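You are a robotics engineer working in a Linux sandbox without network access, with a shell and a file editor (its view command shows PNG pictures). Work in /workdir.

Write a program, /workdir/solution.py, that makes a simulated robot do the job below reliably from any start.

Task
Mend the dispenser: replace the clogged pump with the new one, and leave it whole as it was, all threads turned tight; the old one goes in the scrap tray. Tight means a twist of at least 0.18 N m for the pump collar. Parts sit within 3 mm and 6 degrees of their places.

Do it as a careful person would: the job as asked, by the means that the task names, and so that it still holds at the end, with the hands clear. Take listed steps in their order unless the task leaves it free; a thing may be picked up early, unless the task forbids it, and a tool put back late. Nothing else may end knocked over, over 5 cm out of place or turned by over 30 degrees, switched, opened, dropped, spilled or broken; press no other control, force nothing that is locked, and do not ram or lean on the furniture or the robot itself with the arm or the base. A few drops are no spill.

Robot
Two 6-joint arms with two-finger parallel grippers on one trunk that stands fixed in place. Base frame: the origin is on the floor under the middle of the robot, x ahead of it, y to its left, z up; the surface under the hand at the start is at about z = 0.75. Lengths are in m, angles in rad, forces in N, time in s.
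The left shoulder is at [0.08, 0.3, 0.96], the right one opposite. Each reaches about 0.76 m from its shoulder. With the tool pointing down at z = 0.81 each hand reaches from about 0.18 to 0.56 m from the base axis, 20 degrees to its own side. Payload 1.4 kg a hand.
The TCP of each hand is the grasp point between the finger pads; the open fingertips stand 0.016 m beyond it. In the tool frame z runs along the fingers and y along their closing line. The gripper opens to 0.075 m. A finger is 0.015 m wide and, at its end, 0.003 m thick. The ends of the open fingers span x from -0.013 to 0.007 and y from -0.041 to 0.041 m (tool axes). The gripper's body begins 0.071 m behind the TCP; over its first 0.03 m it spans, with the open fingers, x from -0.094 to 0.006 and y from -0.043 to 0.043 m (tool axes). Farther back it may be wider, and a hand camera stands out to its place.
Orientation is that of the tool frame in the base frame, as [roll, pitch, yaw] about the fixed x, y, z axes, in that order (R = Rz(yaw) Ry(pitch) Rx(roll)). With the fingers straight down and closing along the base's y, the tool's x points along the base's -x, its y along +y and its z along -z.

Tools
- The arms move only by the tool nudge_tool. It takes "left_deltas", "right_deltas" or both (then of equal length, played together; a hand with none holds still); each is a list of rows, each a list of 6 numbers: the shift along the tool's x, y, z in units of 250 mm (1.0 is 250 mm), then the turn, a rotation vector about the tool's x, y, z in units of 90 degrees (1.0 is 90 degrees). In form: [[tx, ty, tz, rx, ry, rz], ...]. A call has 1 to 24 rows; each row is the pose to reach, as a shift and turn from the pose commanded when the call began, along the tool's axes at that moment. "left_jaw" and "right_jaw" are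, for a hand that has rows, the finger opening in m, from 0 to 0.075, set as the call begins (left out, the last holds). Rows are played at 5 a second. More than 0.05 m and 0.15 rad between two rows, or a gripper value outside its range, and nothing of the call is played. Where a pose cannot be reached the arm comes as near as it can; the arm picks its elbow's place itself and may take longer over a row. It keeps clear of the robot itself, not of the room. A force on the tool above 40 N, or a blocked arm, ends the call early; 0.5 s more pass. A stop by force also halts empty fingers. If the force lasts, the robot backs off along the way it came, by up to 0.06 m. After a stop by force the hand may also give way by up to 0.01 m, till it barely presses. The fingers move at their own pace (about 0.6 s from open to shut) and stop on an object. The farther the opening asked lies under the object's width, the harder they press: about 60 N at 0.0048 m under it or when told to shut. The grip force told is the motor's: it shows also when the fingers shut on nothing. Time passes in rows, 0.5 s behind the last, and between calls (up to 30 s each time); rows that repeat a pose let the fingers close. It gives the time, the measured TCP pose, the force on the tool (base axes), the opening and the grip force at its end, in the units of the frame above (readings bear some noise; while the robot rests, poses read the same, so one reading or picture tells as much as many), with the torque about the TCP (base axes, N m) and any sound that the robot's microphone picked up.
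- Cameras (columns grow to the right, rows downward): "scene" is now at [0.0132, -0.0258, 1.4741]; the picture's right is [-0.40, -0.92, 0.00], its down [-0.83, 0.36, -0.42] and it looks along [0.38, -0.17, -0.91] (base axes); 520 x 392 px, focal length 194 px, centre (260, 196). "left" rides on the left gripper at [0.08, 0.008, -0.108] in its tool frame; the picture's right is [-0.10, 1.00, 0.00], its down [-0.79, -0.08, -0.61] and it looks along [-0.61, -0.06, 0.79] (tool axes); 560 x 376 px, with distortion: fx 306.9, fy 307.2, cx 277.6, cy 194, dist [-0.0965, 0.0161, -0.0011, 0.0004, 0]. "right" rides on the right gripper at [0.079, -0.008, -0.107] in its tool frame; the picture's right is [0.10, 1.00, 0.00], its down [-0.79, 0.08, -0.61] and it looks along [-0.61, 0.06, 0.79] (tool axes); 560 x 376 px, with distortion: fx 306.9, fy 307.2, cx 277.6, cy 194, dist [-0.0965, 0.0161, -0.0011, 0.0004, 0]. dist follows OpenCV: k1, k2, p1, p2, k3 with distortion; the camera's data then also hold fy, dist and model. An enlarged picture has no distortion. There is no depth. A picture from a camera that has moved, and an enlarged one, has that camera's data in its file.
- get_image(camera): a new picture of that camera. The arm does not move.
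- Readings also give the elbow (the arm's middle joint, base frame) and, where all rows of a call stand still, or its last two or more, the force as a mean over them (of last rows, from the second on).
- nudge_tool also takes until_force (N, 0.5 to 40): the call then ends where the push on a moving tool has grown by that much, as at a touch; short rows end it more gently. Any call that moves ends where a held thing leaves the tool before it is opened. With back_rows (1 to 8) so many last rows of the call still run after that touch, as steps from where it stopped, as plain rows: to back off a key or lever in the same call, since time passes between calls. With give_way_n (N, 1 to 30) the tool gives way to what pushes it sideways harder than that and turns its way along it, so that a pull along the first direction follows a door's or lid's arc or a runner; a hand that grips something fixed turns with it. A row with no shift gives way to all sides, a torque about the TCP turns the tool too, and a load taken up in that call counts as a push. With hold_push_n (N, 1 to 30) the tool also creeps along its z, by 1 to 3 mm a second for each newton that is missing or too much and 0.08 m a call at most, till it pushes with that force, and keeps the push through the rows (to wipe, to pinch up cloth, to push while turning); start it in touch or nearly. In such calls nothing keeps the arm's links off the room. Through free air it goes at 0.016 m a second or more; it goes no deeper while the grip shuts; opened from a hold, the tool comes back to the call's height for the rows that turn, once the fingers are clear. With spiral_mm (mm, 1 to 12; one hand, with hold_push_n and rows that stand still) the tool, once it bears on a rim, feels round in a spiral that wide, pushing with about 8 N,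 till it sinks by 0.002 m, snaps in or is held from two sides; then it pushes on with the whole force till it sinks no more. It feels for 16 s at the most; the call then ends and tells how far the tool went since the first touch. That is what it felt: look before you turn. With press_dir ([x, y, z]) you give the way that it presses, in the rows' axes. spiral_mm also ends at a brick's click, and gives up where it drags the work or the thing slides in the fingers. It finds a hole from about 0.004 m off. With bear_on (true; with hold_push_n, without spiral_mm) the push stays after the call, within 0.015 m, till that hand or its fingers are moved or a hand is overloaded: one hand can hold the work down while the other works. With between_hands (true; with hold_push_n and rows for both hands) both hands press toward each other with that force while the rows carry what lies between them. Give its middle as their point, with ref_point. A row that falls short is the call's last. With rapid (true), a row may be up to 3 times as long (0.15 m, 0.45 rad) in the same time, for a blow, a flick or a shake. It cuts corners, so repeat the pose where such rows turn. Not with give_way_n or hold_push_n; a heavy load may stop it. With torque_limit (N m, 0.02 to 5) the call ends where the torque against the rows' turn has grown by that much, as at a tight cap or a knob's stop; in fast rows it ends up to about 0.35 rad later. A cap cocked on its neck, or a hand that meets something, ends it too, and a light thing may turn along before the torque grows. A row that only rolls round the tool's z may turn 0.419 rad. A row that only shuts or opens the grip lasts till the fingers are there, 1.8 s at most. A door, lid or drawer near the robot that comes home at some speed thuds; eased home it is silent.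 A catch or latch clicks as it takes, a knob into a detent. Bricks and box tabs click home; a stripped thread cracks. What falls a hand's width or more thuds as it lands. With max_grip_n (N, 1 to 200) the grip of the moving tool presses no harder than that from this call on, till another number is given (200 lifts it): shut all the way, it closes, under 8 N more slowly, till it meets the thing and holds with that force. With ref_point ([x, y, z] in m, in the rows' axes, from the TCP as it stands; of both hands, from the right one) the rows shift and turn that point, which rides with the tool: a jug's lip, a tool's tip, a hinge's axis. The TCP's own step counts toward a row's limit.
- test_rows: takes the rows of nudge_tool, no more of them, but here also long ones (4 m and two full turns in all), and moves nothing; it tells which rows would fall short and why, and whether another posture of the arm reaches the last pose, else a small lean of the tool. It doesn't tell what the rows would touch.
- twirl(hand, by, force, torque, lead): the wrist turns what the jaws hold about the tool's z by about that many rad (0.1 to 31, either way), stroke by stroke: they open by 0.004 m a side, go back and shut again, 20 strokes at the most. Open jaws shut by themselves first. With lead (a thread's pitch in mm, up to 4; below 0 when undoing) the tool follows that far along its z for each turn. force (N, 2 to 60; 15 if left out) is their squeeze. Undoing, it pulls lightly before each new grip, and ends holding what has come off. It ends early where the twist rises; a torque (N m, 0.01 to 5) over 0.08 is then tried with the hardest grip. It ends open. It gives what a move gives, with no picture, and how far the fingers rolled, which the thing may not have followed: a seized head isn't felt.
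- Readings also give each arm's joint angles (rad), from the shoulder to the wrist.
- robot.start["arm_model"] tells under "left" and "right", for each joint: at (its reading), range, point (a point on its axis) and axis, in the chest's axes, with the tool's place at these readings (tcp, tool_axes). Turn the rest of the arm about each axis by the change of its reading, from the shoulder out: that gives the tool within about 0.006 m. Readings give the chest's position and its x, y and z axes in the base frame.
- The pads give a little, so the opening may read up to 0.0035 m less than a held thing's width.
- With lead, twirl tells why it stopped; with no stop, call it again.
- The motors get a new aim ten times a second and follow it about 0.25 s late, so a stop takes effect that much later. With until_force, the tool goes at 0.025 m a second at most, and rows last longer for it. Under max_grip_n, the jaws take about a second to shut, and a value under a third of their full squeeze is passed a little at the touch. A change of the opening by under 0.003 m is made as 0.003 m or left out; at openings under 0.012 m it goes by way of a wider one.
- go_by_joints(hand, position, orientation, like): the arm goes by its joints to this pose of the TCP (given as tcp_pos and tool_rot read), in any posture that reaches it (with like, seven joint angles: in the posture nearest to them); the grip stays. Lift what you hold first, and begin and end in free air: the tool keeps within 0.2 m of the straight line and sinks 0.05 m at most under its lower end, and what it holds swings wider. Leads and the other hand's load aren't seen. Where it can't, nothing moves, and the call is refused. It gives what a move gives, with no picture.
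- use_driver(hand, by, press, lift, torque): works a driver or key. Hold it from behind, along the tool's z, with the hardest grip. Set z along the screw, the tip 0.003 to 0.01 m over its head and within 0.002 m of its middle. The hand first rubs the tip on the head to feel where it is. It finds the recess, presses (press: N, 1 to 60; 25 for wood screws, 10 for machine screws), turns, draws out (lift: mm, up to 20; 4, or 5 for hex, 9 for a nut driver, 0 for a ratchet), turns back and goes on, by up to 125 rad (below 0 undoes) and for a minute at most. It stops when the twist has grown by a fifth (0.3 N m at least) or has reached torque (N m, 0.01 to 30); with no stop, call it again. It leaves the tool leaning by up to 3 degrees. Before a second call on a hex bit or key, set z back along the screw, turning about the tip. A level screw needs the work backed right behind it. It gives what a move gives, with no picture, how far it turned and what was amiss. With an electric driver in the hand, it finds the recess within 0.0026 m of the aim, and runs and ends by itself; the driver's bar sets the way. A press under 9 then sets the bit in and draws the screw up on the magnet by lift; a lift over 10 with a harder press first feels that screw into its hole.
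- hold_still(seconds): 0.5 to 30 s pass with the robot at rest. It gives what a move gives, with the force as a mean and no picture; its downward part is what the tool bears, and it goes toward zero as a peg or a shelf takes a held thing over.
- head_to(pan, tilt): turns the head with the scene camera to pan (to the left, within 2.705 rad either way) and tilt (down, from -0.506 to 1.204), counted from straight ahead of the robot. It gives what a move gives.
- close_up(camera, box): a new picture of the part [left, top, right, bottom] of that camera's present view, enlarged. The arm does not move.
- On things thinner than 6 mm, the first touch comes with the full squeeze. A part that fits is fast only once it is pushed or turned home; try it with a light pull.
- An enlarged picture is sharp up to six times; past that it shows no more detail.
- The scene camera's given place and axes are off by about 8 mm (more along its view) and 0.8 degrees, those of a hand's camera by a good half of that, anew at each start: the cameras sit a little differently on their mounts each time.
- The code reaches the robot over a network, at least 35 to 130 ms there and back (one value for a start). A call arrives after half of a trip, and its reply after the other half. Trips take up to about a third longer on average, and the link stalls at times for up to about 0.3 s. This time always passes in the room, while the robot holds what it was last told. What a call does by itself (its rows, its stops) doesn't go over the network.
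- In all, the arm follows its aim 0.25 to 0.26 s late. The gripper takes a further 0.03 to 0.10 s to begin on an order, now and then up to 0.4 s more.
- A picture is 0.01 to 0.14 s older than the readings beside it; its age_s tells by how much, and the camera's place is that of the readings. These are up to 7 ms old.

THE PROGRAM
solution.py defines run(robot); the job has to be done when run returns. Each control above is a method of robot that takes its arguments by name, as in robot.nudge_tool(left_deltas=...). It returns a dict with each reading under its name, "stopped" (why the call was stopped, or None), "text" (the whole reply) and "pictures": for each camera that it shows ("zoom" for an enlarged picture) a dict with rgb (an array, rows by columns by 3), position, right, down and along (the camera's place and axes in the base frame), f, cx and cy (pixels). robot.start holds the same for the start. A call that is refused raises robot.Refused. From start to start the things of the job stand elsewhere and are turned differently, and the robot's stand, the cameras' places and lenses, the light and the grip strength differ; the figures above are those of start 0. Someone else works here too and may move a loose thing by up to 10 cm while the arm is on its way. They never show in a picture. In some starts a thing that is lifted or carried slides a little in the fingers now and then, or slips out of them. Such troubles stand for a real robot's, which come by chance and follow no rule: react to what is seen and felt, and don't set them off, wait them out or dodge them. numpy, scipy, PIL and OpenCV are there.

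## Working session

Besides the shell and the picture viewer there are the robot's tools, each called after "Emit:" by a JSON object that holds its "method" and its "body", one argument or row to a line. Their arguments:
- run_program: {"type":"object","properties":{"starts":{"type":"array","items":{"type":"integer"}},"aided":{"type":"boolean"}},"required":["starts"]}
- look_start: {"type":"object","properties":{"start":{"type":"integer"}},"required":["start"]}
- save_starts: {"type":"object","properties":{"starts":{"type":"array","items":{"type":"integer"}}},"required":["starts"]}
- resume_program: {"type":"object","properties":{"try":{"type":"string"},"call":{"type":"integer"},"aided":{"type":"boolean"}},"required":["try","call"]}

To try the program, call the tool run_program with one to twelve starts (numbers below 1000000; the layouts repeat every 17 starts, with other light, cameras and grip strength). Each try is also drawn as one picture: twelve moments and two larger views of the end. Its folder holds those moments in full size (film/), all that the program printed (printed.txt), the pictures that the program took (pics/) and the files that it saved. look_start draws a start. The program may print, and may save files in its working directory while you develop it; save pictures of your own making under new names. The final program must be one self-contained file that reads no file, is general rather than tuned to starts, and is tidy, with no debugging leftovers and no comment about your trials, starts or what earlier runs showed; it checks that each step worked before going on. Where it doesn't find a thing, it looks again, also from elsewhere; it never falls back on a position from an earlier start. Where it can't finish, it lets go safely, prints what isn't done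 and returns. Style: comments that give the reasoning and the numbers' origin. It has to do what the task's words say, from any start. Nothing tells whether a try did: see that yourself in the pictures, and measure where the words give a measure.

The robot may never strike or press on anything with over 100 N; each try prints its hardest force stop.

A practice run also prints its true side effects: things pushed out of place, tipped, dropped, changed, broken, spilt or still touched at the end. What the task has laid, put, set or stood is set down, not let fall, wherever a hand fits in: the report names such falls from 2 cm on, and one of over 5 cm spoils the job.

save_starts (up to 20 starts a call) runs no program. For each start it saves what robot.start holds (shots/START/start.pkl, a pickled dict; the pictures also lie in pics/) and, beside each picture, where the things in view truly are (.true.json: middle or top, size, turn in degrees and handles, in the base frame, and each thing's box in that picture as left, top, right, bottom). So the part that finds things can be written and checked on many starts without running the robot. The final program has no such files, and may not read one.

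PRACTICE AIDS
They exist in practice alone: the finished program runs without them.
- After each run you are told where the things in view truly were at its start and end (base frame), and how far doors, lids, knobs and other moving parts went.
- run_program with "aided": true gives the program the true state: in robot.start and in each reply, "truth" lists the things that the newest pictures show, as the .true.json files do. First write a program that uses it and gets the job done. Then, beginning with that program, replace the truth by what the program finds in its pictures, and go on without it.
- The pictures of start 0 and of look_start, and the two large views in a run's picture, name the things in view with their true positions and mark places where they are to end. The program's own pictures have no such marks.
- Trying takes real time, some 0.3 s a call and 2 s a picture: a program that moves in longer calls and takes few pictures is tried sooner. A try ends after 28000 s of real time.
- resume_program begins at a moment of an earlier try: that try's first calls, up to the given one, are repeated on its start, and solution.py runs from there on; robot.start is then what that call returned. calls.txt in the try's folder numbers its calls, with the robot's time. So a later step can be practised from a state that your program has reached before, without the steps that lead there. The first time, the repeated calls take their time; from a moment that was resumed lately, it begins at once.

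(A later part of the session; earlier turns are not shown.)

```bash
cd /workdir; cat src/10_geometry* src/20_shapes*
```

```text
from collections import Counter, namedtuple
from contextlib import contextmanager, suppress

import cv2
import numpy as np
from scipy.spatial import ConvexHull
from scipy.spatial.transform import Rotation

MM = 0.001
DEG = np.pi / 180
UP = np.array([0.0, 0.0, 1.0])
TABLE_Z = 0.75
HANDS = ("left", "right")


class Trouble(Exception):
    """A step did not work and could not be made to."""


class NoRoom(Trouble):
    """None of the ways to do a step is free."""


# ---------------------------------------------------------------- geometry

def rotation(vector):
    return cv2.Rodrigues(np.asarray(vector, float))[0]


def rotation_vector(R):
    return Rotation.from_matrix(R).as_rotvec()


def frame(R=np.eye(3), p=(0, 0, 0)):
    T = np.eye(4)
    T[:3, :3], T[:3, 3] = R, p
    return T


def tip(angle):
    return frame(rotation([0, angle, 0]))


def shift(x=0.0, y=0.0, z=0.0):
    return frame(p=(x, y, z))


def spin(angle):
    return frame(rotation(angle * UP))


def twist(x):
    """The frame shifted by x[:3] and turned by the rotation vector x[3:]."""
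    return frame(rotation(x[3:6]), x[:3])


def untwist(T):
    return np.r_[T[:3, 3], rotation_vector(T[:3, :3])]


def inv(T):
    return frame(T[:3, :3].T, -T[:3, :3].T @ T[:3, 3])


def apply(T, points):
    return np.asarray(points) @ T[:3, :3].T + T[:3, 3]


def norm(v):
    return np.linalg.norm(v, axis=-1)


def wrap(angle, period=2 * np.pi):
    return (angle + period / 2) % period - period / 2


def square_up(M):
    """The rotation nearest to axes that were told with few digits."""
    u, _, vt = np.linalg.svd(M)
    return u @ vt


def toward(angle):
    return np.array([np.cos(angle), np.sin(angle), 0.0])


def bearing(v):
    return np.arctan2(v[1], v[0])


def yaw_of(T):
    return bearing(T[:3, 0])


def tilt_of(T):
    return np.arccos(np.clip(T[2, 2], -1, 1))


def standing(xy, yaw=0.0, z=TABLE_Z):
    return frame(rotation(yaw * UP), (xy[0], xy[1], z))


def tool(position, heading, lean=0.0, roll=0.0):
    """Fingers down, their tips then swung by `lean` toward `heading`, and by `roll` sideways.

    They close across the heading, and the camera is behind them."""
    return frame(rotation(heading * UP) @ rotation([roll, 0, 0]) @ rotation([0, np.pi - lean, 0]), position)


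def angles_of(T):
    """The heading, lean and roll of a tool frame."""
    heading, roll, pitch = Rotation.from_matrix(T[:3, :3] * [-1, 1, -1]).as_euler("ZXY")
    return heading, -pitch, roll


def back(T, distance):
    """A tool frame drawn back along its fingers."""
    return T @ shift(z=-distance)


class Chain:
    """One arm's six joints, from the model in robot.start."""

    JOINTS = [0, 1, 3, 4, 5, 6]  # the third of the seven that are told is fixed
    STIFFNESS = np.array([75, 75, 75, 10, 10, 10.0])  # N m / rad: the joints' torque over their lag

    def __init__(self, model, chest):
        pick = lambda key: np.array(model[key], float)[self.JOINTS]
        self.zero, self.limits = pick("at"), pick("range")
        self.points = pick("point") + chest
        self.axes = pick("axis") / norm(pick("axis"))[:, None]
        self.tcp = frame(square_up(np.array(model["tool_axes"]).T), np.array(model["tcp"]) + chest)
        self.base = self.points[0]

    def forward(self, q):
        """Tool frame, joint places and the Jacobian about the TCP."""
        T, points, axes = np.eye(4), [], []
        for point, axis, turn in zip(self.points, self.axes, q - self.zero):
            points.append(apply(T, point))
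            axes.append(T[:3, :3] @ axis)
            R = rotation(axis * turn)
            T = T @ frame(R, point - R @ point)
        T, points, axes = T @ self.tcp, np.array(points), np.array(axes)
        return T, points, np.vstack([np.cross(axes, T[:3, 3] - points).T, axes.T])

    def solve(self, goal, q=None):
        """Joint angles for a tool frame, and by how much (m) they miss it."""
        if q is None:  # begin with the shoulder facing the wrist and the wrist at the goal's lean
            swing = bearing(apply(goal, [-0.05, 0, -0.2]) - self.base)
            heading, lean, _ = angles_of(goal)
            turn = wrap(heading - swing)
            q = self.zero + [-swing, 0, 0, -lean * np.cos(turn), 0, turn * np.cos(lean)]
        lever = np.repeat([1, 0.2], 3)  # turns count at about the hand's length
        for _ in range(40):
            T, _, J = self.forward(q)
            miss = lever * np.r_[goal[:3, 3] - T[:3, 3], rotation_vector(goal[:3, :3] @ T[:3, :3].T)]
            J = lever[:, None] * J
            step = np.linalg.solve(J.T @ J + 1e-4 * np.eye(6), J.T @ miss)
            last, q = q, np.clip(q + step * min(1, 0.4 / (np.abs(step).max() + 1e-9)), *self.limits.T)
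            if np.abs(q - last).max() < 5e-4:
                break
        return q, norm(miss)

    def ease(self, goal):
        """How far (rad) the joints stay from their ends, and the elbow from all but straight."""
        q, miss = self.solve(goal)
        return min((q - self.limits[:, 0]).min(), (self.limits[:, 1] - q).min(), q[2] - 0.55) - 10 * miss

    def softness(self, goal):
        """How far (m) the tool gives way up or down for each newton."""
        levers = self.forward(self.solve(goal)[0])[2][2]
        return levers @ (levers / self.STIFFNESS)

    def ahead(self, position):
        """The heading that points away from the shoulder: there the wrist's roll is at its middle."""
        return bearing(np.asarray(position)[:2] - self.base[:2])

    def line(self, a, b, pace):
        """Tool frames from a to b, at most `pace` metres apart, turning the way the wrist can."""
        ends = np.array([np.r_[T[:3, 3], angles_of(T)] for T in (a, b)])
        ends[:, 3] = [self.ahead(end) + wrap(end[3] - self.ahead(end)) for end in ends]
        way = ends[1] - ends[0]
        n = int(max(norm(way[:3]) / pace, np.abs(way[3:]).sum() / min(0.14, 8 * pace))) + 1  # rows turn 0.15 at most
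        return [tool(step[:3], *step[3:]) for step in np.linspace(*ends, n + 1)[1:]]


# ------------------------------------------------------------------ shapes
# Every thing is a few convex solids. Sizes are in mm, measured in enlarged
# pictures; z runs up from each thing's own foot.

class Solid:
    """The convex hull of some rings of points.

    colour: what its inside looks like (see likeness); creases: rings that show
    as an edge also within the outline; clear: it hides nothing; weight: how
    far its edges are trusted."""

    def __init__(self, rings, colour=None, creases=(), clear=False, weight=1.0):
        self.points = np.concatenate(rings)
        self.colour, self.clear, self.weight = colour, clear, weight
        ends = np.cumsum([0] + [len(r) for r in rings])
        self.loops = [np.arange(ends[k], ends[k + 1]) for k in creases]
        faces = ConvexHull(self.points).equations
        self.faces = faces[np.unique(faces.round(4), axis=0, return_index=True)[1]]
        self.middle = self.points.mean(0)
        self.radius = norm(self.points - self.middle).max()
        # Points on and just under its skin, a centimetre apart, stand for it as an obstacle.
        low, high = self.points.min(0), self.points.max(0)
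        grid = lattice(*[np.linspace(a, b, int((b - a) / 0.01) + 2) for a, b in zip(low, high)]).reshape(-1, 3)
        self.skin = np.vstack([self.points, grid[np.abs(self.outside(grid) + 3 * MM) < 4 * MM]])

    def outside(self, points):
        """About how far points lie outside of it."""
        return (points @ self.faces[:, :3].T + self.faces[:, 3]).max(1)

    def gap(self, T, points):
        """How near the points come to it when it lies at T, up to 5 cm."""
        near = points[norm(points - apply(T, self.middle)) < self.radius + 0.05]
        return self.outside(apply(inv(T), near)).min(initial=0.05)

    def hides(self, eye, points, margin):
        """Which points it hides from the eye, when shrunk by the margin."""
        rays = points - eye
        near = norm(np.cross(rays, self.middle - eye)) < (self.radius + abs(margin)) * norm(rays)
        slope = rays[near] @ self.faces[:, :3].T
        with np.errstate(divide="ignore", invalid="ignore"):
            t = -(self.faces[:, :3] @ eye + self.faces[:, 3] + margin) / slope
        enter = np.where(slope < 0, t, 0).max(1, initial=0)
        near[near] = enter < np.where(slope > 0, t, 1).min(1, initial=1)
        return near


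def lattice(*axes):
    return np.stack(np.meshgrid(*axes, indexing="ij"), -1)


def ring(z, half_x, half_y, radius, n=8):
    """A level rectangle with rounded corners, or a circle."""
    if radius >= half_x:
        angle = (np.arange(4 * n) + 0.5) * np.pi / 2 / n
    else:
        angle = (np.linspace(0, np.pi / 2, n) + np.arange(4)[:, None] * np.pi / 2).ravel()
    x = np.repeat([1, -1, -1, 1], n) * (half_x - radius) + radius * np.cos(angle)
    y = np.repeat([1, 1, -1, -1], n) * (half_y - radius) + radius * np.sin(angle)
    return np.c_[x, y, np.full(4 * n, z)] * MM


def lathe(*profile, x=0, **looks):
    """A round solid from (z, radius) pairs."""
    return Solid([ring(z, r, r, r, 10) + [x * MM, 0, 0] for z, r in profile], **looks)


def slab(*profile, **looks):
    """A solid from (z, half x, half y, corner radius) sections."""
    return Solid([ring(*section) for section in profile], **looks)


def box(xs, ys, zs, **looks):
    corners = [(xs[0], ys[0]), (xs[1], ys[0]), (xs[1], ys[1]), (xs[0], ys[1])]
    return Solid([np.array([(x, y, z) for x, y in corners]) * MM for z in zs], **looks)


def finger(side):
    """A finger as it shows, in the tool frame at zero opening: (z, inner y, outer y, back x)."""
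    sections = ((16, 0, 3.05, -4.8), (-9.9, 0.58, 7.6, -27.5), (-48, 1.73, 23.5, -54), (-63, 2, 25, -80))
    rings = [np.array([(6, y0, z), (6, y1, z), (x, min(y1, y0 + 3), z), (x, y0, z)]) * [MM, side * MM, MM]
             for z, y0, y1, x in sections]
    return [Solid(rings[k:k + 2], "black") for k in range(3)]


def finger_bulk(side):
    """A finger as it bumps into things: its hollow back counts as filled. (z, outer y, back x)."""
    return Solid([np.array([(6, 0, z), (6, y, z), (x, y, z), (x, 0, z)]) * [MM, side * MM, MM]
                  for z, y, x in ((16, 3, -5), (-50, 25, -90), (-63, 25, -90))])


FINGERS = {side: finger(side) for side in (-1, 1)}
FINGER_BULK = {side: finger_bulk(side) for side in (-1, 1)}
# The rack that the fingers ride on, the body with the wrist, and the camera.
PALM = [box((-94, 6), (-43, 43), (-85, -63)), lathe((-85, 30), (-140, 30), x=-44),
        box((67, 93), (-13, 13), (-121, -90))]
# The wrist's two motors, about the axis that the hand rolls on.
WRIST = [box((-82, 30), (-35, 35), (-200, -130)), box((-45, 35), (-60, 60), (-265, -200))]
ROLL_AXIS = shift(x=-0.044)
# Dip tube, body, flange, boss and stem.
PUMP = [lathe((0, 2.4), (62, 2.4)), lathe((62, 3.5), (70, 8.5), (100, 8.5)),
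        lathe((100, 13.5), (103.2, 13.5), creases=[1]), lathe((103.2, 7), (113.4, 7), (115, 5.9)),
        lathe((115, 4.3), (134.4, 4.3), (136, 3.2))]
NOZZLE = Solid([ring(z, 3.6 - bevel, 5.85 - bevel, 1, 3) - [0, 13.85 * MM, 0]
                for z, bevel in ((13.9, 1), (14.9, 0), (19.2, 0), (20.2, 1))], creases=[2])
SHAPES = {
    # Body, the ring that takes the cover, the neck and its mouth.
    "bottle": [slab((0, 27, 27, 8), (2, 29, 29, 10), (92.5, 29, 29, 10), (95, 27.7, 27.7, 13), colour="teal"),
               lathe((95, 23.8), (101.6, 23.8), (102.5, 22.8), weight=0.5),
               lathe((102, 14), (121, 14), weight=0.5), lathe((120.9, 10), (121.1, 10), weight=0.5)],
    "cover": [lathe((0, 27), (78, 27), clear=True, creases=[1], weight=0.6)],
    "head": [lathe((-0.4, 11.1), (20.4, 11.1), (22, 9.7), creases=[2]), NOZZLE],
    "collar": [lathe((0, 19), (19.5, 19), (21, 18.2), creases=[2], weight=0.6),
               lathe((20.9, 8), (21.1, 8), weight=0.6, clear=True)],
    "old pump": PUMP,
    "new pump": PUMP,
    "spares": [slab((0, 51.4, 51.4, 8), (16, 55, 55, 9), colour="green"),
               box((-21.8, 21.8), (-21.8, 21.8), (3, 86), creases=[1], weight=0.4)],  # the block with the new pump
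    "scrap": [slab((0, 91.7, 56.7, 8), (17, 95, 60, 10), (18, 94.5, 59.5, 10), colour="red", creases=[1],
                   clear=True)],
}
# Height (m) of each part's foot over the bottle's foot in the whole dispenser, and of the spare over its tray's.
SEAT = {"old pump": 0.021, "new pump": 0.021, "collar": 0.107, "head": 0.143, "cover": 0.095}
SPARE_SEAT = 0.008
SCRAP_FLOOR = 0.004
PUMP_LYING = 83.6 * DEG  # from upright, when it lies on its flange and the end of its tube
HEAD_ROLL = 23 * DEG  # on its side, the head rolls till its nozzle touches the table


def hand_bulk(T, opening):
    """(solid, frame) pairs of a hand."""
    return [(FINGER_BULK[side], T @ shift(y=side * opening / 2)) for side in (-1, 1)] + [(s, T) for s in PALM]


def skin(bulk):
    return np.vstack([np.zeros((0, 3))] + [apply(T, solid.skin) for solid, T in bulk])


def bulk_at(name, T):
    return [(solid, T) for solid in SHAPES[name]]


def resting(name, T):
    """The frame T raised or lowered so that the thing touches the table."""
    return shift(z=TABLE_Z - skin(bulk_at(name, T))[:, 2].min()) @ T


def tumbled(T):
    return tilt_of(T) > 45 * DEG


def rest_tilts(name):
    """The tilts in which a thing can rest on the table, the handiest first."""
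    return [PUMP_LYING] if "pump" in name else [0.0] if name == "bottle" else [0.0, np.pi / 2, np.pi]


def lying_in_scrap(x, y, turn):
    """The frame, in the tray's, of a pump that lies with its middle over (x, y); that is 9 mm off the floor."""
    return shift(x, y, SCRAP_FLOOR + 0.009) @ spin(turn) @ tip(PUMP_LYING) @ shift(z=-0.068)


def attitudes(name):
    """The ways in which a part can come to rest after a fall, each as a turned frame."""
    for tilt in rest_tilts(name):
        lying = 0 < tilt < np.pi
        rolls = (HEAD_ROLL, np.pi - HEAD_ROLL) if lying and name == "head" else (0,)
        for heading in range(0, 360, 15 if "pump" in name else 30) if lying else (0,):
            yield from (spin(heading * DEG) @ tip(tilt) @ spin(roll) for roll in rolls)
```

```bash
cd /workdir; cat src/30_vision* src/40_world*
```

```text
# ------------------------------------------------------------------ vision
# Things are found by laying their outlines on the edges in a picture.

def soft(x):
    return 1 / (1 + np.exp(-np.clip(x, -30, 30)))


def likeness(colour, rgb):
    """0 to 1. Ratios of channels are used as they hold in light and in shadow."""
    r, g, b = np.moveaxis(rgb + 4.0, -1, 0)
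    rg, gb = np.log(r / g), np.log(g / b)
    if colour == "teal":  # in its own shadow it is lit by the table, and takes on some of that colour
        dark = soft((45 - r) / 6)
        return (soft((0.24 + 0.07 * dark - np.abs(gb - rg - 0.48 - 0.07 * dark)) / 0.04)
                * soft((0.62 + 0.3 * dark - gb) / 0.06) * soft((0.24 - rg) / 0.04))
    if colour == "green":
        return soft((-rg - 0.15) / 0.06) * soft((gb - 0.4) / 0.06)
    if colour == "red":
        return soft((rg - 0.55) / 0.08) * soft((0.55 - gb) / 0.08)
    if colour == "wood":
        return soft((rg - 0.1) / 0.04) * soft((0.8 - rg) / 0.05) * soft((gb - 0.65) / 0.08)
    return soft((85 - r) / 10) * soft((0.6 - gb) / 0.1)  # black


class View:
    """A picture without distortion, and the camera frame that was told with it."""

    def __init__(self, picture):
        rgb = np.ascontiguousarray(picture["rgb"])
        self.f = picture["f"]
        self.centre = np.array([picture["cx"], picture["cy"]]) - 0.5  # told from the pixel's corner
        self.size = np.array(rgb.shape[1::-1])
        if "dist" in picture:
            matrix = lambda fy: np.array([[self.f, 0, self.centre[0]], [0, fy, self.centre[1]], [0, 0, 1]])
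            maps = cv2.initUndistortRectifyMap(matrix(picture["fy"]), np.array(picture["dist"], float), None,
                                               matrix(self.f), rgb.shape[1::-1], cv2.CV_32FC1)
            rgb = cv2.remap(rgb, *maps, cv2.INTER_CUBIC, borderMode=cv2.BORDER_REPLICATE)
        self.rgb = rgb
        self.smooth = cv2.GaussianBlur(rgb.astype(np.float32), (0, 0), 0.7)
        self.told = frame(square_up(np.c_[picture["right"], picture["down"], picture["along"]]), picture["position"])
        self.half = cv2.GaussianBlur(cv2.resize(rgb, None, fx=0.5, fy=0.5, interpolation=cv2.INTER_AREA)
                                     .astype(np.float32), (0, 0), 0.6)
        self.slopes = [cv2.Sobel(self.half, -1, *d) / 8 / (self.half.mean(2, keepdims=True) + 25)
                       for d in ((1, 0), (0, 1))]
        self.maps = {}

    def pixels(self, points):
        return self.centre + self.f * points[..., :2] / np.maximum(points[..., 2:], 1e-3)

    def holds(self, pixels, margin=2):
        return ((pixels >= margin) & (pixels < self.size - 1 - margin)).all(-1)

    def colours(self, pixels):
        pixels = pixels.astype(np.float32)
        return cv2.remap(self.smooth, pixels[..., 0], pixels[..., 1], cv2.INTER_LINEAR,
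                         borderMode=cv2.BORDER_REPLICATE)

    def edge_map(self, colour, way):
        """At half size: how well an edge with its outward normal at way * 22.5 degrees suits each pixel."""
        way = way if colour else way % 8
        if (colour, way) not in self.maps:
            (gx, gy), (c, s, _) = self.slopes, toward(way * np.pi / 8)
            edge = np.maximum(norm(c * gx + s * gy) - 1.2 * norm(c * gy - s * gx), 0)
            edge = edge / (edge + 0.05)
            if colour:
                if colour not in self.maps:
                    self.maps[colour] = likeness(colour, self.half).astype(np.float32)
                beside = lambda k: cv2.warpAffine(self.maps[colour], np.float32([[1, 0, -k * c], [0, 1, -k * s]]),
                                                  edge.shape[::-1], borderMode=cv2.BORDER_REPLICATE)
                edge = 1.5 * edge * (0.15 + 0.85 * beside(-1.5)) * (1 - 0.7 * beside(1.5))
            edge = cv2.GaussianBlur(cv2.dilate(edge.astype(np.float32), np.ones((2, 2), np.uint8)), (0, 0), 0.7)
            self.maps[colour, way] = edge - 0.6 * cv2.blur(edge, (13, 13))  # clutter counts for less
        return self.maps[colour, way]


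def outline(view, solid, T, gap):
    """Points of a solid's outline and creases, `gap` pixels apart: (points, normals, is crease)."""
    corners = apply(T, solid.points)
    found = [(np.zeros((0, 3)), np.zeros((0, 2)), np.zeros(0, bool))]
    if corners[:, 2].min() > 0.01:
        pixels = view.pixels(corners)
        hull = cv2.convexHull(pixels.astype(np.float32), returnPoints=False)[:, 0]
        for loop in [hull] + solid.loops:
            i, j = loop, np.roll(loop, -1)
            side = pixels[j] - pixels[i]
            length = norm(side) * (loop is hull or ~(np.isin(i, hull) & np.isin(j, hull)))
            run = np.r_[0, np.cumsum(length)]
            at = np.arange(gap / 2, run[-1], max(gap, run[-1] / 400))
            k = np.searchsorted(run, at, side="right") - 1
            t = (at - run[k]) / length[k]
            t = (t * corners[i[k], 2] / (t * corners[i[k], 2] + (1 - t) * corners[j[k], 2]))[:, None]
            normals = side[k, ::-1] * [1, -1] / length[k, None]
            normals *= np.sign((normals * (pixels[i[k]] - pixels[loop].mean(0))).sum(1))[:, None]
            found.append((solid.points[i[k]] * (1 - t) + solid.points[j[k]] * t, normals,
                          np.full(len(k), loop is not hull)))
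    return [np.concatenate(column) for column in zip(*found)]


class Marks:
    """The outline points that can be seen of all things, with the frames (camera axes) as given.

    bodies: {name: solids}; screens: (solid, frame) pairs that only hide."""

    def __init__(self, view, bodies, frames, screens, gap=5, border=2):
        self.view, rows = view, []
        for name, solids in bodies.items():
            for solid in solids:
                points, normals, crease = outline(view, solid, frames[name], gap)
                seen = view.holds(view.pixels(apply(frames[name], points)), border)
                rows += [(name, solid, *row) for row in zip(points[seen], normals[seen], crease[seen])]
        column = lambda k, *shape: np.array([row[k] for row in rows]).reshape(len(rows), *shape)
        self.owner, self.solid, self.crease = column(0), column(1), column(4).astype(bool)
        self.points, self.normals = column(2, 3), column(3, 2)
        placed, seen = self.placed(frames), np.ones(len(rows), bool)
        hiders = [(solid, frames[name]) for name in bodies for solid in bodies[name] if not solid.clear]
        # An outline must not hide itself, and the hands' shapes are known only to 2 mm.
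        for k, (solid, T) in enumerate(hiders + screens):
            margin = -2 * MM if k >= len(hiders) else 0.3 * MM
            seen[seen] = ~solid.hides(inv(T)[:3, 3], apply(inv(T), placed[seen]), margin)
        for key in ("owner", "solid", "crease", "points", "normals"):
            setattr(self, key, getattr(self, key)[seen])
        self.weight = np.array([solid.weight for solid in self.solid])
        self.colour = np.array([None if c else s.colour for s, c in zip(self.solid, self.crease)], object)

    def placed(self, frames):
        placed = np.zeros_like(self.points)
        for name in np.unique(self.owner):
            placed[self.owner == name] = apply(frames[name], self.points[self.owner == name])
        return placed

    def pixels(self, frames):
        return self.view.pixels(self.placed(frames))

    def edges(self, frames, reach):
        """The likeliest edge along each normal: its pixel, and its strength from 0 to 1."""
        start, normals = self.pixels(frames), self.normals[:, None]
        steps = np.arange(-reach - 4.0, reach + 5)
        line = start[:, None] + steps[:, None] * normals
        rgb = np.mean([self.view.colours(line + k * normals[..., ::-1] * [-1, 1]) for k in (-1.5, 0, 1.5)], 0)
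        slope = norm(rgb[:, 4:-2] - rgb[:, 2:-4])
        score = slope / (slope + 0.1 * (rgb[:, 3:-3].mean(2) + 25))
        for colour in set(self.colour) - {None}:
            like = likeness(colour, rgb[self.colour == colour])
            suits = (0.05 + 0.95 * like[:, :-6]) * (1 - 0.6 * like[:, 6:])
            # Colour tells which edge is meant. Close by it counts for less, as a glossy rim turns grey.
            score[self.colour == colour] *= np.maximum(suits, 0.5 if reach <= 3 else 0)
        peak = np.pad((slope[:, 1:-1] >= slope[:, :-2]) & (slope[:, 1:-1] > slope[:, 2:]), ((0, 0), (1, 1)))
        score, steps = score * peak * self.view.holds(line[:, 3:-3]), steps[3:-3]
        k = np.clip((score * np.exp(-0.5 * (steps / reach) ** 2)).argmax(1), 1, len(steps) - 2)
        before, at, after = (slope[np.arange(len(k)), k + d] for d in (-1, 0, 1))
        offset = steps[k] + np.clip(0.5 * (before - after) / np.minimum(before - 2 * at + after, -1e-6), -1, 1)
        return start + offset[:, None] * self.normals, score[np.arange(len(k)), k]


def slopes(function, x):
    """A function's value and its Jacobian."""
    value = function(x)
    return value, np.stack([(function(x + 1e-4 * e) - value) / 1e-4 for e in np.eye(len(x))], -1)


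class Fit:
    """Lays bodies on a picture's edges.

    scene(z) gives the bodies' frames and the screens, in camera axes; z is
    scaled so that what was known before the picture is 0 +- 1."""

    def __init__(self, view, bodies, scene, z, reaches=(6, 4, 3, 2)):
        self.view, self.z, self.covariance, self.score = view, z, np.eye(len(z)), -np.inf
        self.found, self.share, self.gain = 0.0, dict.fromkeys(bodies, 0.0), dict.fromkeys(bodies, 0.0)
        for reach in reaches:
            frames, screens = scene(z)
            marks = Marks(view, bodies, frames, screens)
            if len(marks.points) < 8:
                return
            edges, strength = marks.edges(frames, reach)
            miss, J = slopes(lambda z: ((marks.pixels(scene(z)[0]) - edges) * marks.normals).sum(1), z)
            step = np.zeros(len(z))
            # Ever tighter robust weights let stray edges drop out. Neighbouring
            # points err together, so each counts as good to about two pixels.
            for width in np.maximum(reach / np.array([1, 2, 3, 3, 3]), 0.7):
                weight = strength ** 2 * marks.weight / (1 + ((miss + J @ step) / width) ** 2) ** 2 / (1 + width) ** 2
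                information = J.T @ (J * weight[:, None]) + np.eye(len(z))
                step = -np.linalg.solve(information, J.T @ (weight * miss) + z)
            z = z + step
        good = (np.abs(miss + J @ step) < 1.3) & (strength > 0.25)
        self.z, self.covariance, self.marks, self.good = z, np.linalg.inv(information), marks, good
        gains = (good * strength - 0.2) * marks.weight  # chance gives about 0.2 a point
        self.score = gains.sum() - 0.5 * z @ z
        self.found = np.average(good, weights=marks.weight)  # the share of the outlines that lies on edges
        for name in np.unique(marks.owner):
            mine = marks.owner == name
            self.share[name], self.gain[name] = np.average(good[mine], weights=marks.weight[mine]), gains[mine].sum()


def guesses(view, bodies, scene, z, keep=3):
    """Starts for a Fit: the outlines slid, scaled and turned as far as z's doubt allows."""
    frames, screens = scene(z)
    marks = Marks(view, bodies, frames, screens, gap=6, border=-30)
    if len(marks.points) < 8:
        return []
    start, J = slopes(lambda z: marks.pixels(scene(z)[0]), z)
    middle = start.mean(0)
    arms = start - middle
    reach = int(np.clip(1.6 * norm(J.mean(0)).max(), 2, 90))  # 3.2 sigma, in half-size pixels
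    size = np.sqrt((arms ** 2).sum(1).mean())
    ranges = []
    for field in (arms, arms[:, ::-1] * [-1, 1]):  # growing, turning; steps move the outline by 3 pixels
        sigma = norm(np.einsum("ni,nik->k", field, J)) / (arms ** 2).sum()
        n = min(int(2.5 * sigma * size / 3 + 0.5), 3)
        ranges.append(np.arange(-n, n + 1) * max(3 / size, 2.5 * sigma / 3.5))
    pad, padded, maps = 3 * reach + 40, {}, []
    for colour, normal in zip(marks.colour, marks.normals):
        key = colour, int(round(bearing(normal) / (np.pi / 8))) % 16
        if key not in padded:
            padded[key] = np.pad(view.edge_map(*key), pad)
        maps.append(padded[key])
    peaks = []
    for grow in ranges[0]:
        for turn in ranges[1]:
            moved = start + grow * arms + turn * arms[:, ::-1] * [-1, 1]
            votes = np.zeros((2 * reach + 1, 2 * reach + 1), np.float32)
            for edge, weight, (i, j) in zip(maps, marks.weight, np.round(moved / 2 + 0.25).astype(int) + pad):
                patch = edge[max(j - reach, 0):j + reach + 1, max(i - reach, 0):i + reach + 1]
                if patch.shape == votes.shape:
                    votes += weight * patch
            for _ in range(2):
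                j, i = np.unravel_index(votes.argmax(), votes.shape)
                peaks.append((votes[j, i], moved + 2 * np.array([i - reach, j - reach])))
                votes[max(j - 3, 0):j + 4, max(i - 3, 0):i + 4] = -np.inf
    goals, starts = [], []
    for _, goal in sorted(peaks, key=lambda peak: -peak[0]):
        if len(goals) < keep and all(norm(goal - other).mean() > 6 for other in goals):
            goals.append(goal)
            guess, weight = z, 2 / len(goal)
            for _ in range(2):
                miss, J = slopes(lambda z: (marks.pixels(scene(z)[0]) - goal).ravel(), guess)
                guess = guess - np.linalg.solve(weight * J.T @ J + np.eye(len(z)), weight * J.T @ miss + guess)
            starts.append(guess)
    return starts


def best_fit(view, bodies, scene, n):
    zero = np.zeros(n)
    fits = [Fit(view, bodies, scene, z) for z in [zero] + guesses(view, bodies, scene, zero)]
    return max(fits, key=lambda fit: fit.score)


def nozzle_turn(view, T):
    """How far a head at T (camera axes) is to be turned to have its nozzle where the picture has it, or None.

    From some sides the nozzle is black on black, but its top always has the very shade of the head's top."""
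    colours = lambda points: view.colours(view.pixels(apply(T, points * MM)))
    own = np.median(colours(lattice([-5, 0, 5], [-5, 0, 5], [22])[:, :, 0]), (0, 1))
    turns = np.arange(-180, 180, 2) * DEG

    def alike(xs, ys):
        points = lattice(xs, ys, [20]).reshape(-1, 3)
        ratios = np.log((colours(np.array([apply(spin(turn), points) for turn in turns])) + 8) / (own + 8))
        shade = ratios.mean(2)
        return np.exp(-(shade / 0.25) ** 2 - (norm(ratios - shade[..., None]) / 0.1) ** 2).mean(1)

    across, along = np.arange(-2, 3), np.arange(-18, -12)
    votes = alike(across, along) * (1 - (2 * alike([-4.5, 4.5], along) + alike(across, [-22])) / 3)
    top, off = votes.max(), wrap(turns - turns[votes.argmax()])
    if top < max(0.35, 2 * votes[np.abs(off) > 30 * DEG].max()):
        return None
    return turns[votes.argmax()] + np.average(off, weights=np.maximum(votes - top / 2, 0))


def likely_places(view, eye, name):
    """Where on the table a thing of one colour may stand: that colour within its outline, bare wood round it.

    The wood tells the dispenser from its drawings on the leaflet."""
    solid = SHAPES[name][0]
    corners = solid.points[4::8]
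    inside = solid.middle + np.vstack([k * (corners - solid.middle) for k in (0.4, 0.8)])
    foot = corners[:4] + np.sign(corners[:4]) * [0.015, 0.015, 0]
    around = np.vstack([foot + t * (np.roll(foot, 1, 0) - foot) for t in (0, 0.25, 0.5, 0.75)])
    places = lattice(np.arange(0.2, 0.72, 0.007), np.arange(-0.65, 0.65, 0.007), [TABLE_Z]).reshape(-1, 3)
    looks = {colour: likeness(colour, view.smooth).astype(np.float32) for colour in (solid.colour, "wood")}

    def share(colour, points):
        pixels = view.pixels(apply(inv(eye), places[:, None] + points)).astype(np.float32)
        return cv2.remap(looks[colour], pixels[..., 0], pixels[..., 1], cv2.INTER_LINEAR).mean(1)

    yaws = np.arange(0, 180, 15) * DEG
    scores = np.array([share(solid.colour, apply(spin(yaw), inside)) * share("wood", apply(spin(yaw), around))
                       for yaw in yaws])
    least = max(0.1, scores.max() / 2)
    for _ in range(3):
        k, best = np.unravel_index(scores.argmax(), scores.shape)
        if scores[k, best] > least:
            yield standing(places[best], yaws[k])
        scores[:, norm(places - places[best]) < 0.05] = 0


# ------------------------------------------------------------------- world

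def doubt(xy, z, tilt, yaw):
    """Standard deviations of a frame, from mm and degrees."""
    return np.array([xy * MM, xy * MM, z * MM, tilt * DEG, tilt * DEG, yaw * DEG])


class World:
    """A Kalman filter over where the hands, cameras and things truly are.

    The hands lie up to 20 mm and 7 degrees from their readings. That error is
    kept as joint offsets, sag under the arm's weight, an offset of the tool and
    a small rest that holds only near the present posture. Each thing hangs on
    a parent (the room, a hand or another thing). Every picture improves all."""

    ARM_DOUBT = np.r_[np.array([0.8, 2.5, 2.5, 3, 1.5, 2.2]) * DEG, np.array([0.15, 0.15, 0.5, 1]) * DEG,
                      doubt(2.5, 5, 0.7, 0.7)]
    REST_DOUBT = doubt(1.5, 1.5, 0.45, 0.45)
    SEATED = doubt(0.1, 0.1, 0.1, 0.5)

    def __init__(self, start):
        chest = np.array(start["chest position"])
        self.chains = {h: Chain(start["arm_model"][h], chest) for h in HANDS}
        self.x, self.P, self.slots = np.zeros(0), np.zeros((0, 0)), {}
        self.things, self.mounts, self.readings, self.read, self.q, self.levers = {}, {}, start, {}, {}, {}
        self.reset("scene", np.r_[8 * MM, 8 * MM, 15 * MM, [0.8 * DEG] * 3])  # as the task gives it
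        self.scene_told = np.eye(4)
        for hand in HANDS:
            self.reset(hand, self.ARM_DOUBT)
            self.reset(hand + " rest", self.REST_DOUBT)
        self.note(start)
        for name, y in (("scrap", -0.2), ("spares", 0.2), ("bottle", 0)):  # to be looked for ahead of the robot
            self.lose(name, shift(0.45, y))
        for name in ("old pump", "collar", "head", "cover"):
            self.put(name, "bottle", shift(z=SEAT[name]), self.SEATED)
        self.put("new pump", "spares", shift(z=SPARE_SEAT), doubt(1, 0.5, 1, 1))
        self.told_mounts = {h: inv(self.read[h]) @ View(start["pictures"][h]).told for h in HANDS}
        for hand in HANDS:
            self.fit_mount(hand, View(start["pictures"][hand]))

    def reset(self, slot, sigma):
        if slot not in self.slots:
            self.slots[slot] = len(self.x) + np.arange(len(sigma))
            self.x, self.P = np.pad(self.x, (0, len(sigma))), np.pad(self.P, (0, len(sigma)))
        k = self.slots[slot]
        self.x[k], self.P[k], self.P[:, k] = 0, 0, 0
        self.P[k, k] = sigma ** 2

    def loosen(self, slot, sigma, axes=np.eye(4)):
        """Adds doubt; for a thing, `axes` (in its own frame) are those that it may have moved along and about."""
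        R, k = axes[:3, :3], self.slots[slot]
        spread = np.block([[R, np.cross(axes[:3, 3], R.T).T], [0 * R, R]]) * sigma
        self.P[np.ix_(k, k)] += spread @ spread.T

    @contextmanager
    def supposing(self):
        """Whatever is put or taken in within this block is forgotten after it."""
        known = dict(self.things), self.x.copy(), self.P.copy()
        try:
            yield
        finally:
            self.things, self.x, self.P = known

    def note(self, reply):
        """Takes in new readings. The rest of a hand's error fades as its joints move on."""
        if "left_tcp_pos" not in reply:
            return
        self.readings = reply
        for hand in HANDS:
            q = np.array(reply[hand + "_joint angles"])[Chain.JOINTS]
            travel = norm(q - self.q.get(hand, q))
            if travel > 0.004:  # more than the readings' noise
                keep, k = np.exp(-travel / 1.5 - 0.02), self.slots[hand + " rest"]
                self.x[k] *= keep
                self.P[k] *= keep
                self.P[:, k] *= keep
                self.loosen(hand + " rest", self.REST_DOUBT * np.sqrt(1 - keep ** 2))
            self.q[hand], self.levers[hand] = q, self.lever(hand, q)
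            roll, pitch, yaw = reply[hand + "_tool_rot"]
            R = rotation([0, 0, yaw]) @ rotation([0, pitch, 0]) @ rotation([roll, 0, 0])
            self.read[hand] = frame(R, reply[hand + "_tcp_pos"])

    def lever(self, hand, q):
        """How the arm's error terms shift and turn the tool (base axes) in a posture."""
        T, points, J = self.chains[hand].forward(q)
        # Rough link masses (kg), their middles and the joint that carries each.
        links = ((1.4, points[1:3].mean(0), 1), (1.0, points[2:4].mean(0), 2), (0.7, points[4], 3),
                 (0.8, apply(T, [-0.035, 0, -0.1]), 5))
        load = [sum(9.8 * mass * np.cross(middle - points[j], -UP) @ J[3:, j] for mass, middle, k in links if k >= j)
                for j in range(1, 5)]
        return np.hstack([J, J[:, 1:5] * load, np.kron(np.eye(2), T[:3, :3])])

    def width(self, hand):
        return self.readings[hand + "_width"]

    def pose(self, name, x=None):
        """The true frame of a hand or a thing."""
        x = self.x if x is None else x
        if name is None:
            return np.eye(4)
        if name in HANDS:
            error = self.levers[name] @ x[self.slots[name]] + x[self.slots[name + " rest"]]
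            T = self.read[name]
            return frame(rotation(error[3:]) @ T[:3, :3], T[:3, 3] + error[:3])
        parent, T = self.things[name]
        return self.pose(parent, x) @ T @ twist(x[self.slots[name]])

    def place(self, name):
        return self.pose(name)[:3, 3]

    def height_doubt(self, name):
        J = slopes(lambda x: self.pose(name, x)[2, 3], self.x)[1]
        return np.sqrt(J @ self.P @ J)

    def between(self, parent, name):
        return inv(self.pose(parent)) @ self.pose(name)

    def camera(self, name, x=None):
        x = self.x if x is None else x
        if name == "scene":
            return self.scene_told @ twist(x[self.slots["scene"]])
        return self.pose(name, x) @ self.mounts[name]

    def note_view(self, camera, view):
        """Takes in the camera frame that came with a picture; it has more digits than the readings."""
        if camera == "scene":
            self.scene_told = view.told
        else:
            self.read[camera] = view.told @ inv(self.told_mounts[camera])
        return view

    def as_read(self, hand, goal):
        """What the readings will say when the hand truly is at the goal."""
        q, _ = self.chains[hand].solve(goal, self.q[hand])
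        for _ in range(2):
            keep = np.exp(-norm(q - self.q[hand]) / 1.5)
            error = self.lever(hand, q) @ self.x[self.slots[hand]] + keep * self.x[self.slots[hand + " rest"]]
            read = frame(rotation(-error[3:]) @ goal[:3, :3], goal[:3, 3] - error[:3])
            q, _ = self.chains[hand].solve(read, q)
        return read

    def put(self, name, parent, T, sigma):
        """Hangs a thing on a parent, at T in the parent's frame."""
        self.things[name] = parent, T
        self.reset(name, sigma)

    def lose(self, name, T):
        """Keeps a thing out of sight and out of the way till it is found: under the floor where it last was."""
        self.put(name, None, standing(T[:3, 3], yaw_of(T), -1), doubt(0, 0, 0, 0))

    def rehang(self, name, parent, S=np.eye(4)):
        """Hangs a thing on another parent, where it is; or moved by S in its own frame."""
        k = self.slots[name]
        T, A = self.between(parent, name) @ S, np.eye(len(self.x))
        A[k] = slopes(lambda x: untwist(inv(self.pose(parent, x) @ T) @ self.pose(name, x) @ S), self.x)[1]
        self.things[name], self.x[k], self.P = (parent, T), 0, A @ self.P @ A.T

    def observe(self, function, sigma):
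        """Takes in that function(state) is zero, give or take sigma."""
        miss, J = slopes(function, self.x)
        gain = self.P @ J.T @ np.linalg.inv(J @ self.P @ J.T + np.diag(np.square(sigma)))
        self.x, self.P = self.x - gain @ miss, self.P - gain @ J @ self.P

    def rests(self, name, T):
        """Takes in that a thing rests on the table, as high and as tilted as the frame T."""
        self.rehang(name, None)
        self.loosen(name, doubt(1, 3, 2, 1))
        self.observe(lambda x: (self.pose(name, x) - T)[2], [0.1 * DEG] * 3 + [0.2 * MM])

    def gripped(self, hand, name):
        """Takes in that the jaws have shut on a thing: its axis then lies midway between them."""
        self.rehang(name, hand)
        self.loosen(name, np.r_[0.5 * MM, 3 * MM, 0.5 * MM, 2 * DEG, DEG, 2 * DEG], self.between(name, hand))
        self.loosen(hand + " rest", doubt(0.7, 0.5, 0.2, 0.2))

        def skew(x):
            T = inv(self.pose(hand, x)) @ self.pose(name, x)
            axis, foot = T[:3, 2], T[:3, 3]
            square = np.sin(4 * np.arctan2(T[1, 0], T[1, 1])) / 4 if name == "bottle" else 0  # its sides are flat
            return np.r_[(foot - axis * (axis @ foot))[1], axis[1], square]

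        self.observe(skew, [0.5 * MM, DEG, DEG])

    def shake(self, name, far):
        """Adds the doubt that a thing has moved by about `far` metres in the way that it is free to."""
        parent, turn = self.parent(name), far / 0.04
        if parent in HANDS:  # it can slide and swing between the pads
            sigma = np.r_[far, 0.05 * far, far, 0.05 * turn, turn, 0.2 * turn]
            self.loosen(name, sigma, self.between(name, parent))
        elif parent is None:
            self.loosen(name, np.r_[far, far, 0, 0, 0, turn / 2], frame(self.pose(name)[:3, :3].T))

    def parent(self, name):
        return self.things[name][0] if name in self.things else "lost"

    def root(self, name):
        """The thing that carries it on the table or in a hand; maybe itself."""
        return self.root(self.parent(name)) if self.parent(name) in self.things else name

    def held(self, hand):
        return next((name for name in self.things if self.parent(name) == hand), None)

    def bulk(self, name):
        """(solid, frame) pairs of a hand or a thing."""
        if name in HANDS:
            wrist = self.pose(name) @ ROLL_AXIS @ spin(-self.q[name][-1])
            return hand_bulk(self.pose(name), self.width(name)) + [(solid, wrist) for solid in WRIST]
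        return bulk_at(name, self.pose(name))

    def skin(self, *names):
        return skin([pair for name in names for pair in self.bulk(name)])

    def family(self, name):
        """A thing and all that sits on it."""
        return [name] + [n for child in self.things if self.parent(child) == name for n in self.family(child)]

    def finger_frames(self, hand, T):
        return {side: T @ shift(y=side * self.width(hand) / 2) for side in FINGERS}

    def fit_mount(self, hand, view):
        """Finds where a hand's camera sits from the fingers that it sees."""
        mount = self.told_mounts[hand]
        sigma = doubt(5, 6, 0.45, 0.45)  # as the task gives it

        def scene(z):
            T = inv(mount @ twist(sigma * z))
            return self.finger_frames(hand, T), [(PALM[0], T)]

        self.mounts[hand] = mount @ twist(sigma * best_fit(view, FINGERS, scene, 6).z)

    def match(self, camera, view, names):
        """Fits the named things to a picture; everything else only hides them.

        Returns the fit, and how its z changes the state."""
        others = [n for n in self.things if n not in names]
        eye = inv(self.camera(camera))
        fixed = [(solid, eye @ self.pose(n)) for n in others for solid in SHAPES[n] if not solid.clear]
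        for hand in HANDS:
            T = eye @ self.pose(hand)
            fixed += [(solid, T) for solid in (PALM[:1] if hand == camera else PALM)]
            fixed += [(solid, F) for side, F in self.finger_frames(hand, T).items() for solid in FINGERS[side]]

        def frames(x):
            eye = inv(self.camera(camera, x))
            return {name: eye @ self.pose(name, x) for name in names}

        # Only those few directions of the state matter that move the things in this picture.
        values, vectors = np.linalg.eigh(self.P)
        root = vectors * np.sqrt(np.maximum(values, 0))
        now = frames(self.x)
        moves = lambda x: np.concatenate([untwist(inv(now[n]) @ T) * np.repeat([1, 0.05], 3)
                                          for n, T in frames(x).items()])
        _, sizes, ways = np.linalg.svd(slopes(moves, self.x)[1] @ root, full_matrices=False)
        basis = root @ ways[sizes > min(0.03 * MM, sizes[0] / 2)].T
        scene = lambda z: (frames(self.x + basis @ z), fixed)
        return best_fit(view, {n: SHAPES[n] for n in names}, scene, basis.shape[1]), basis

    def accept(self, fit, basis):
        self.x = self.x + basis @ fit.z
        self.P = self.P - basis @ (np.eye(len(fit.z)) - fit.covariance) @ basis.T
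```

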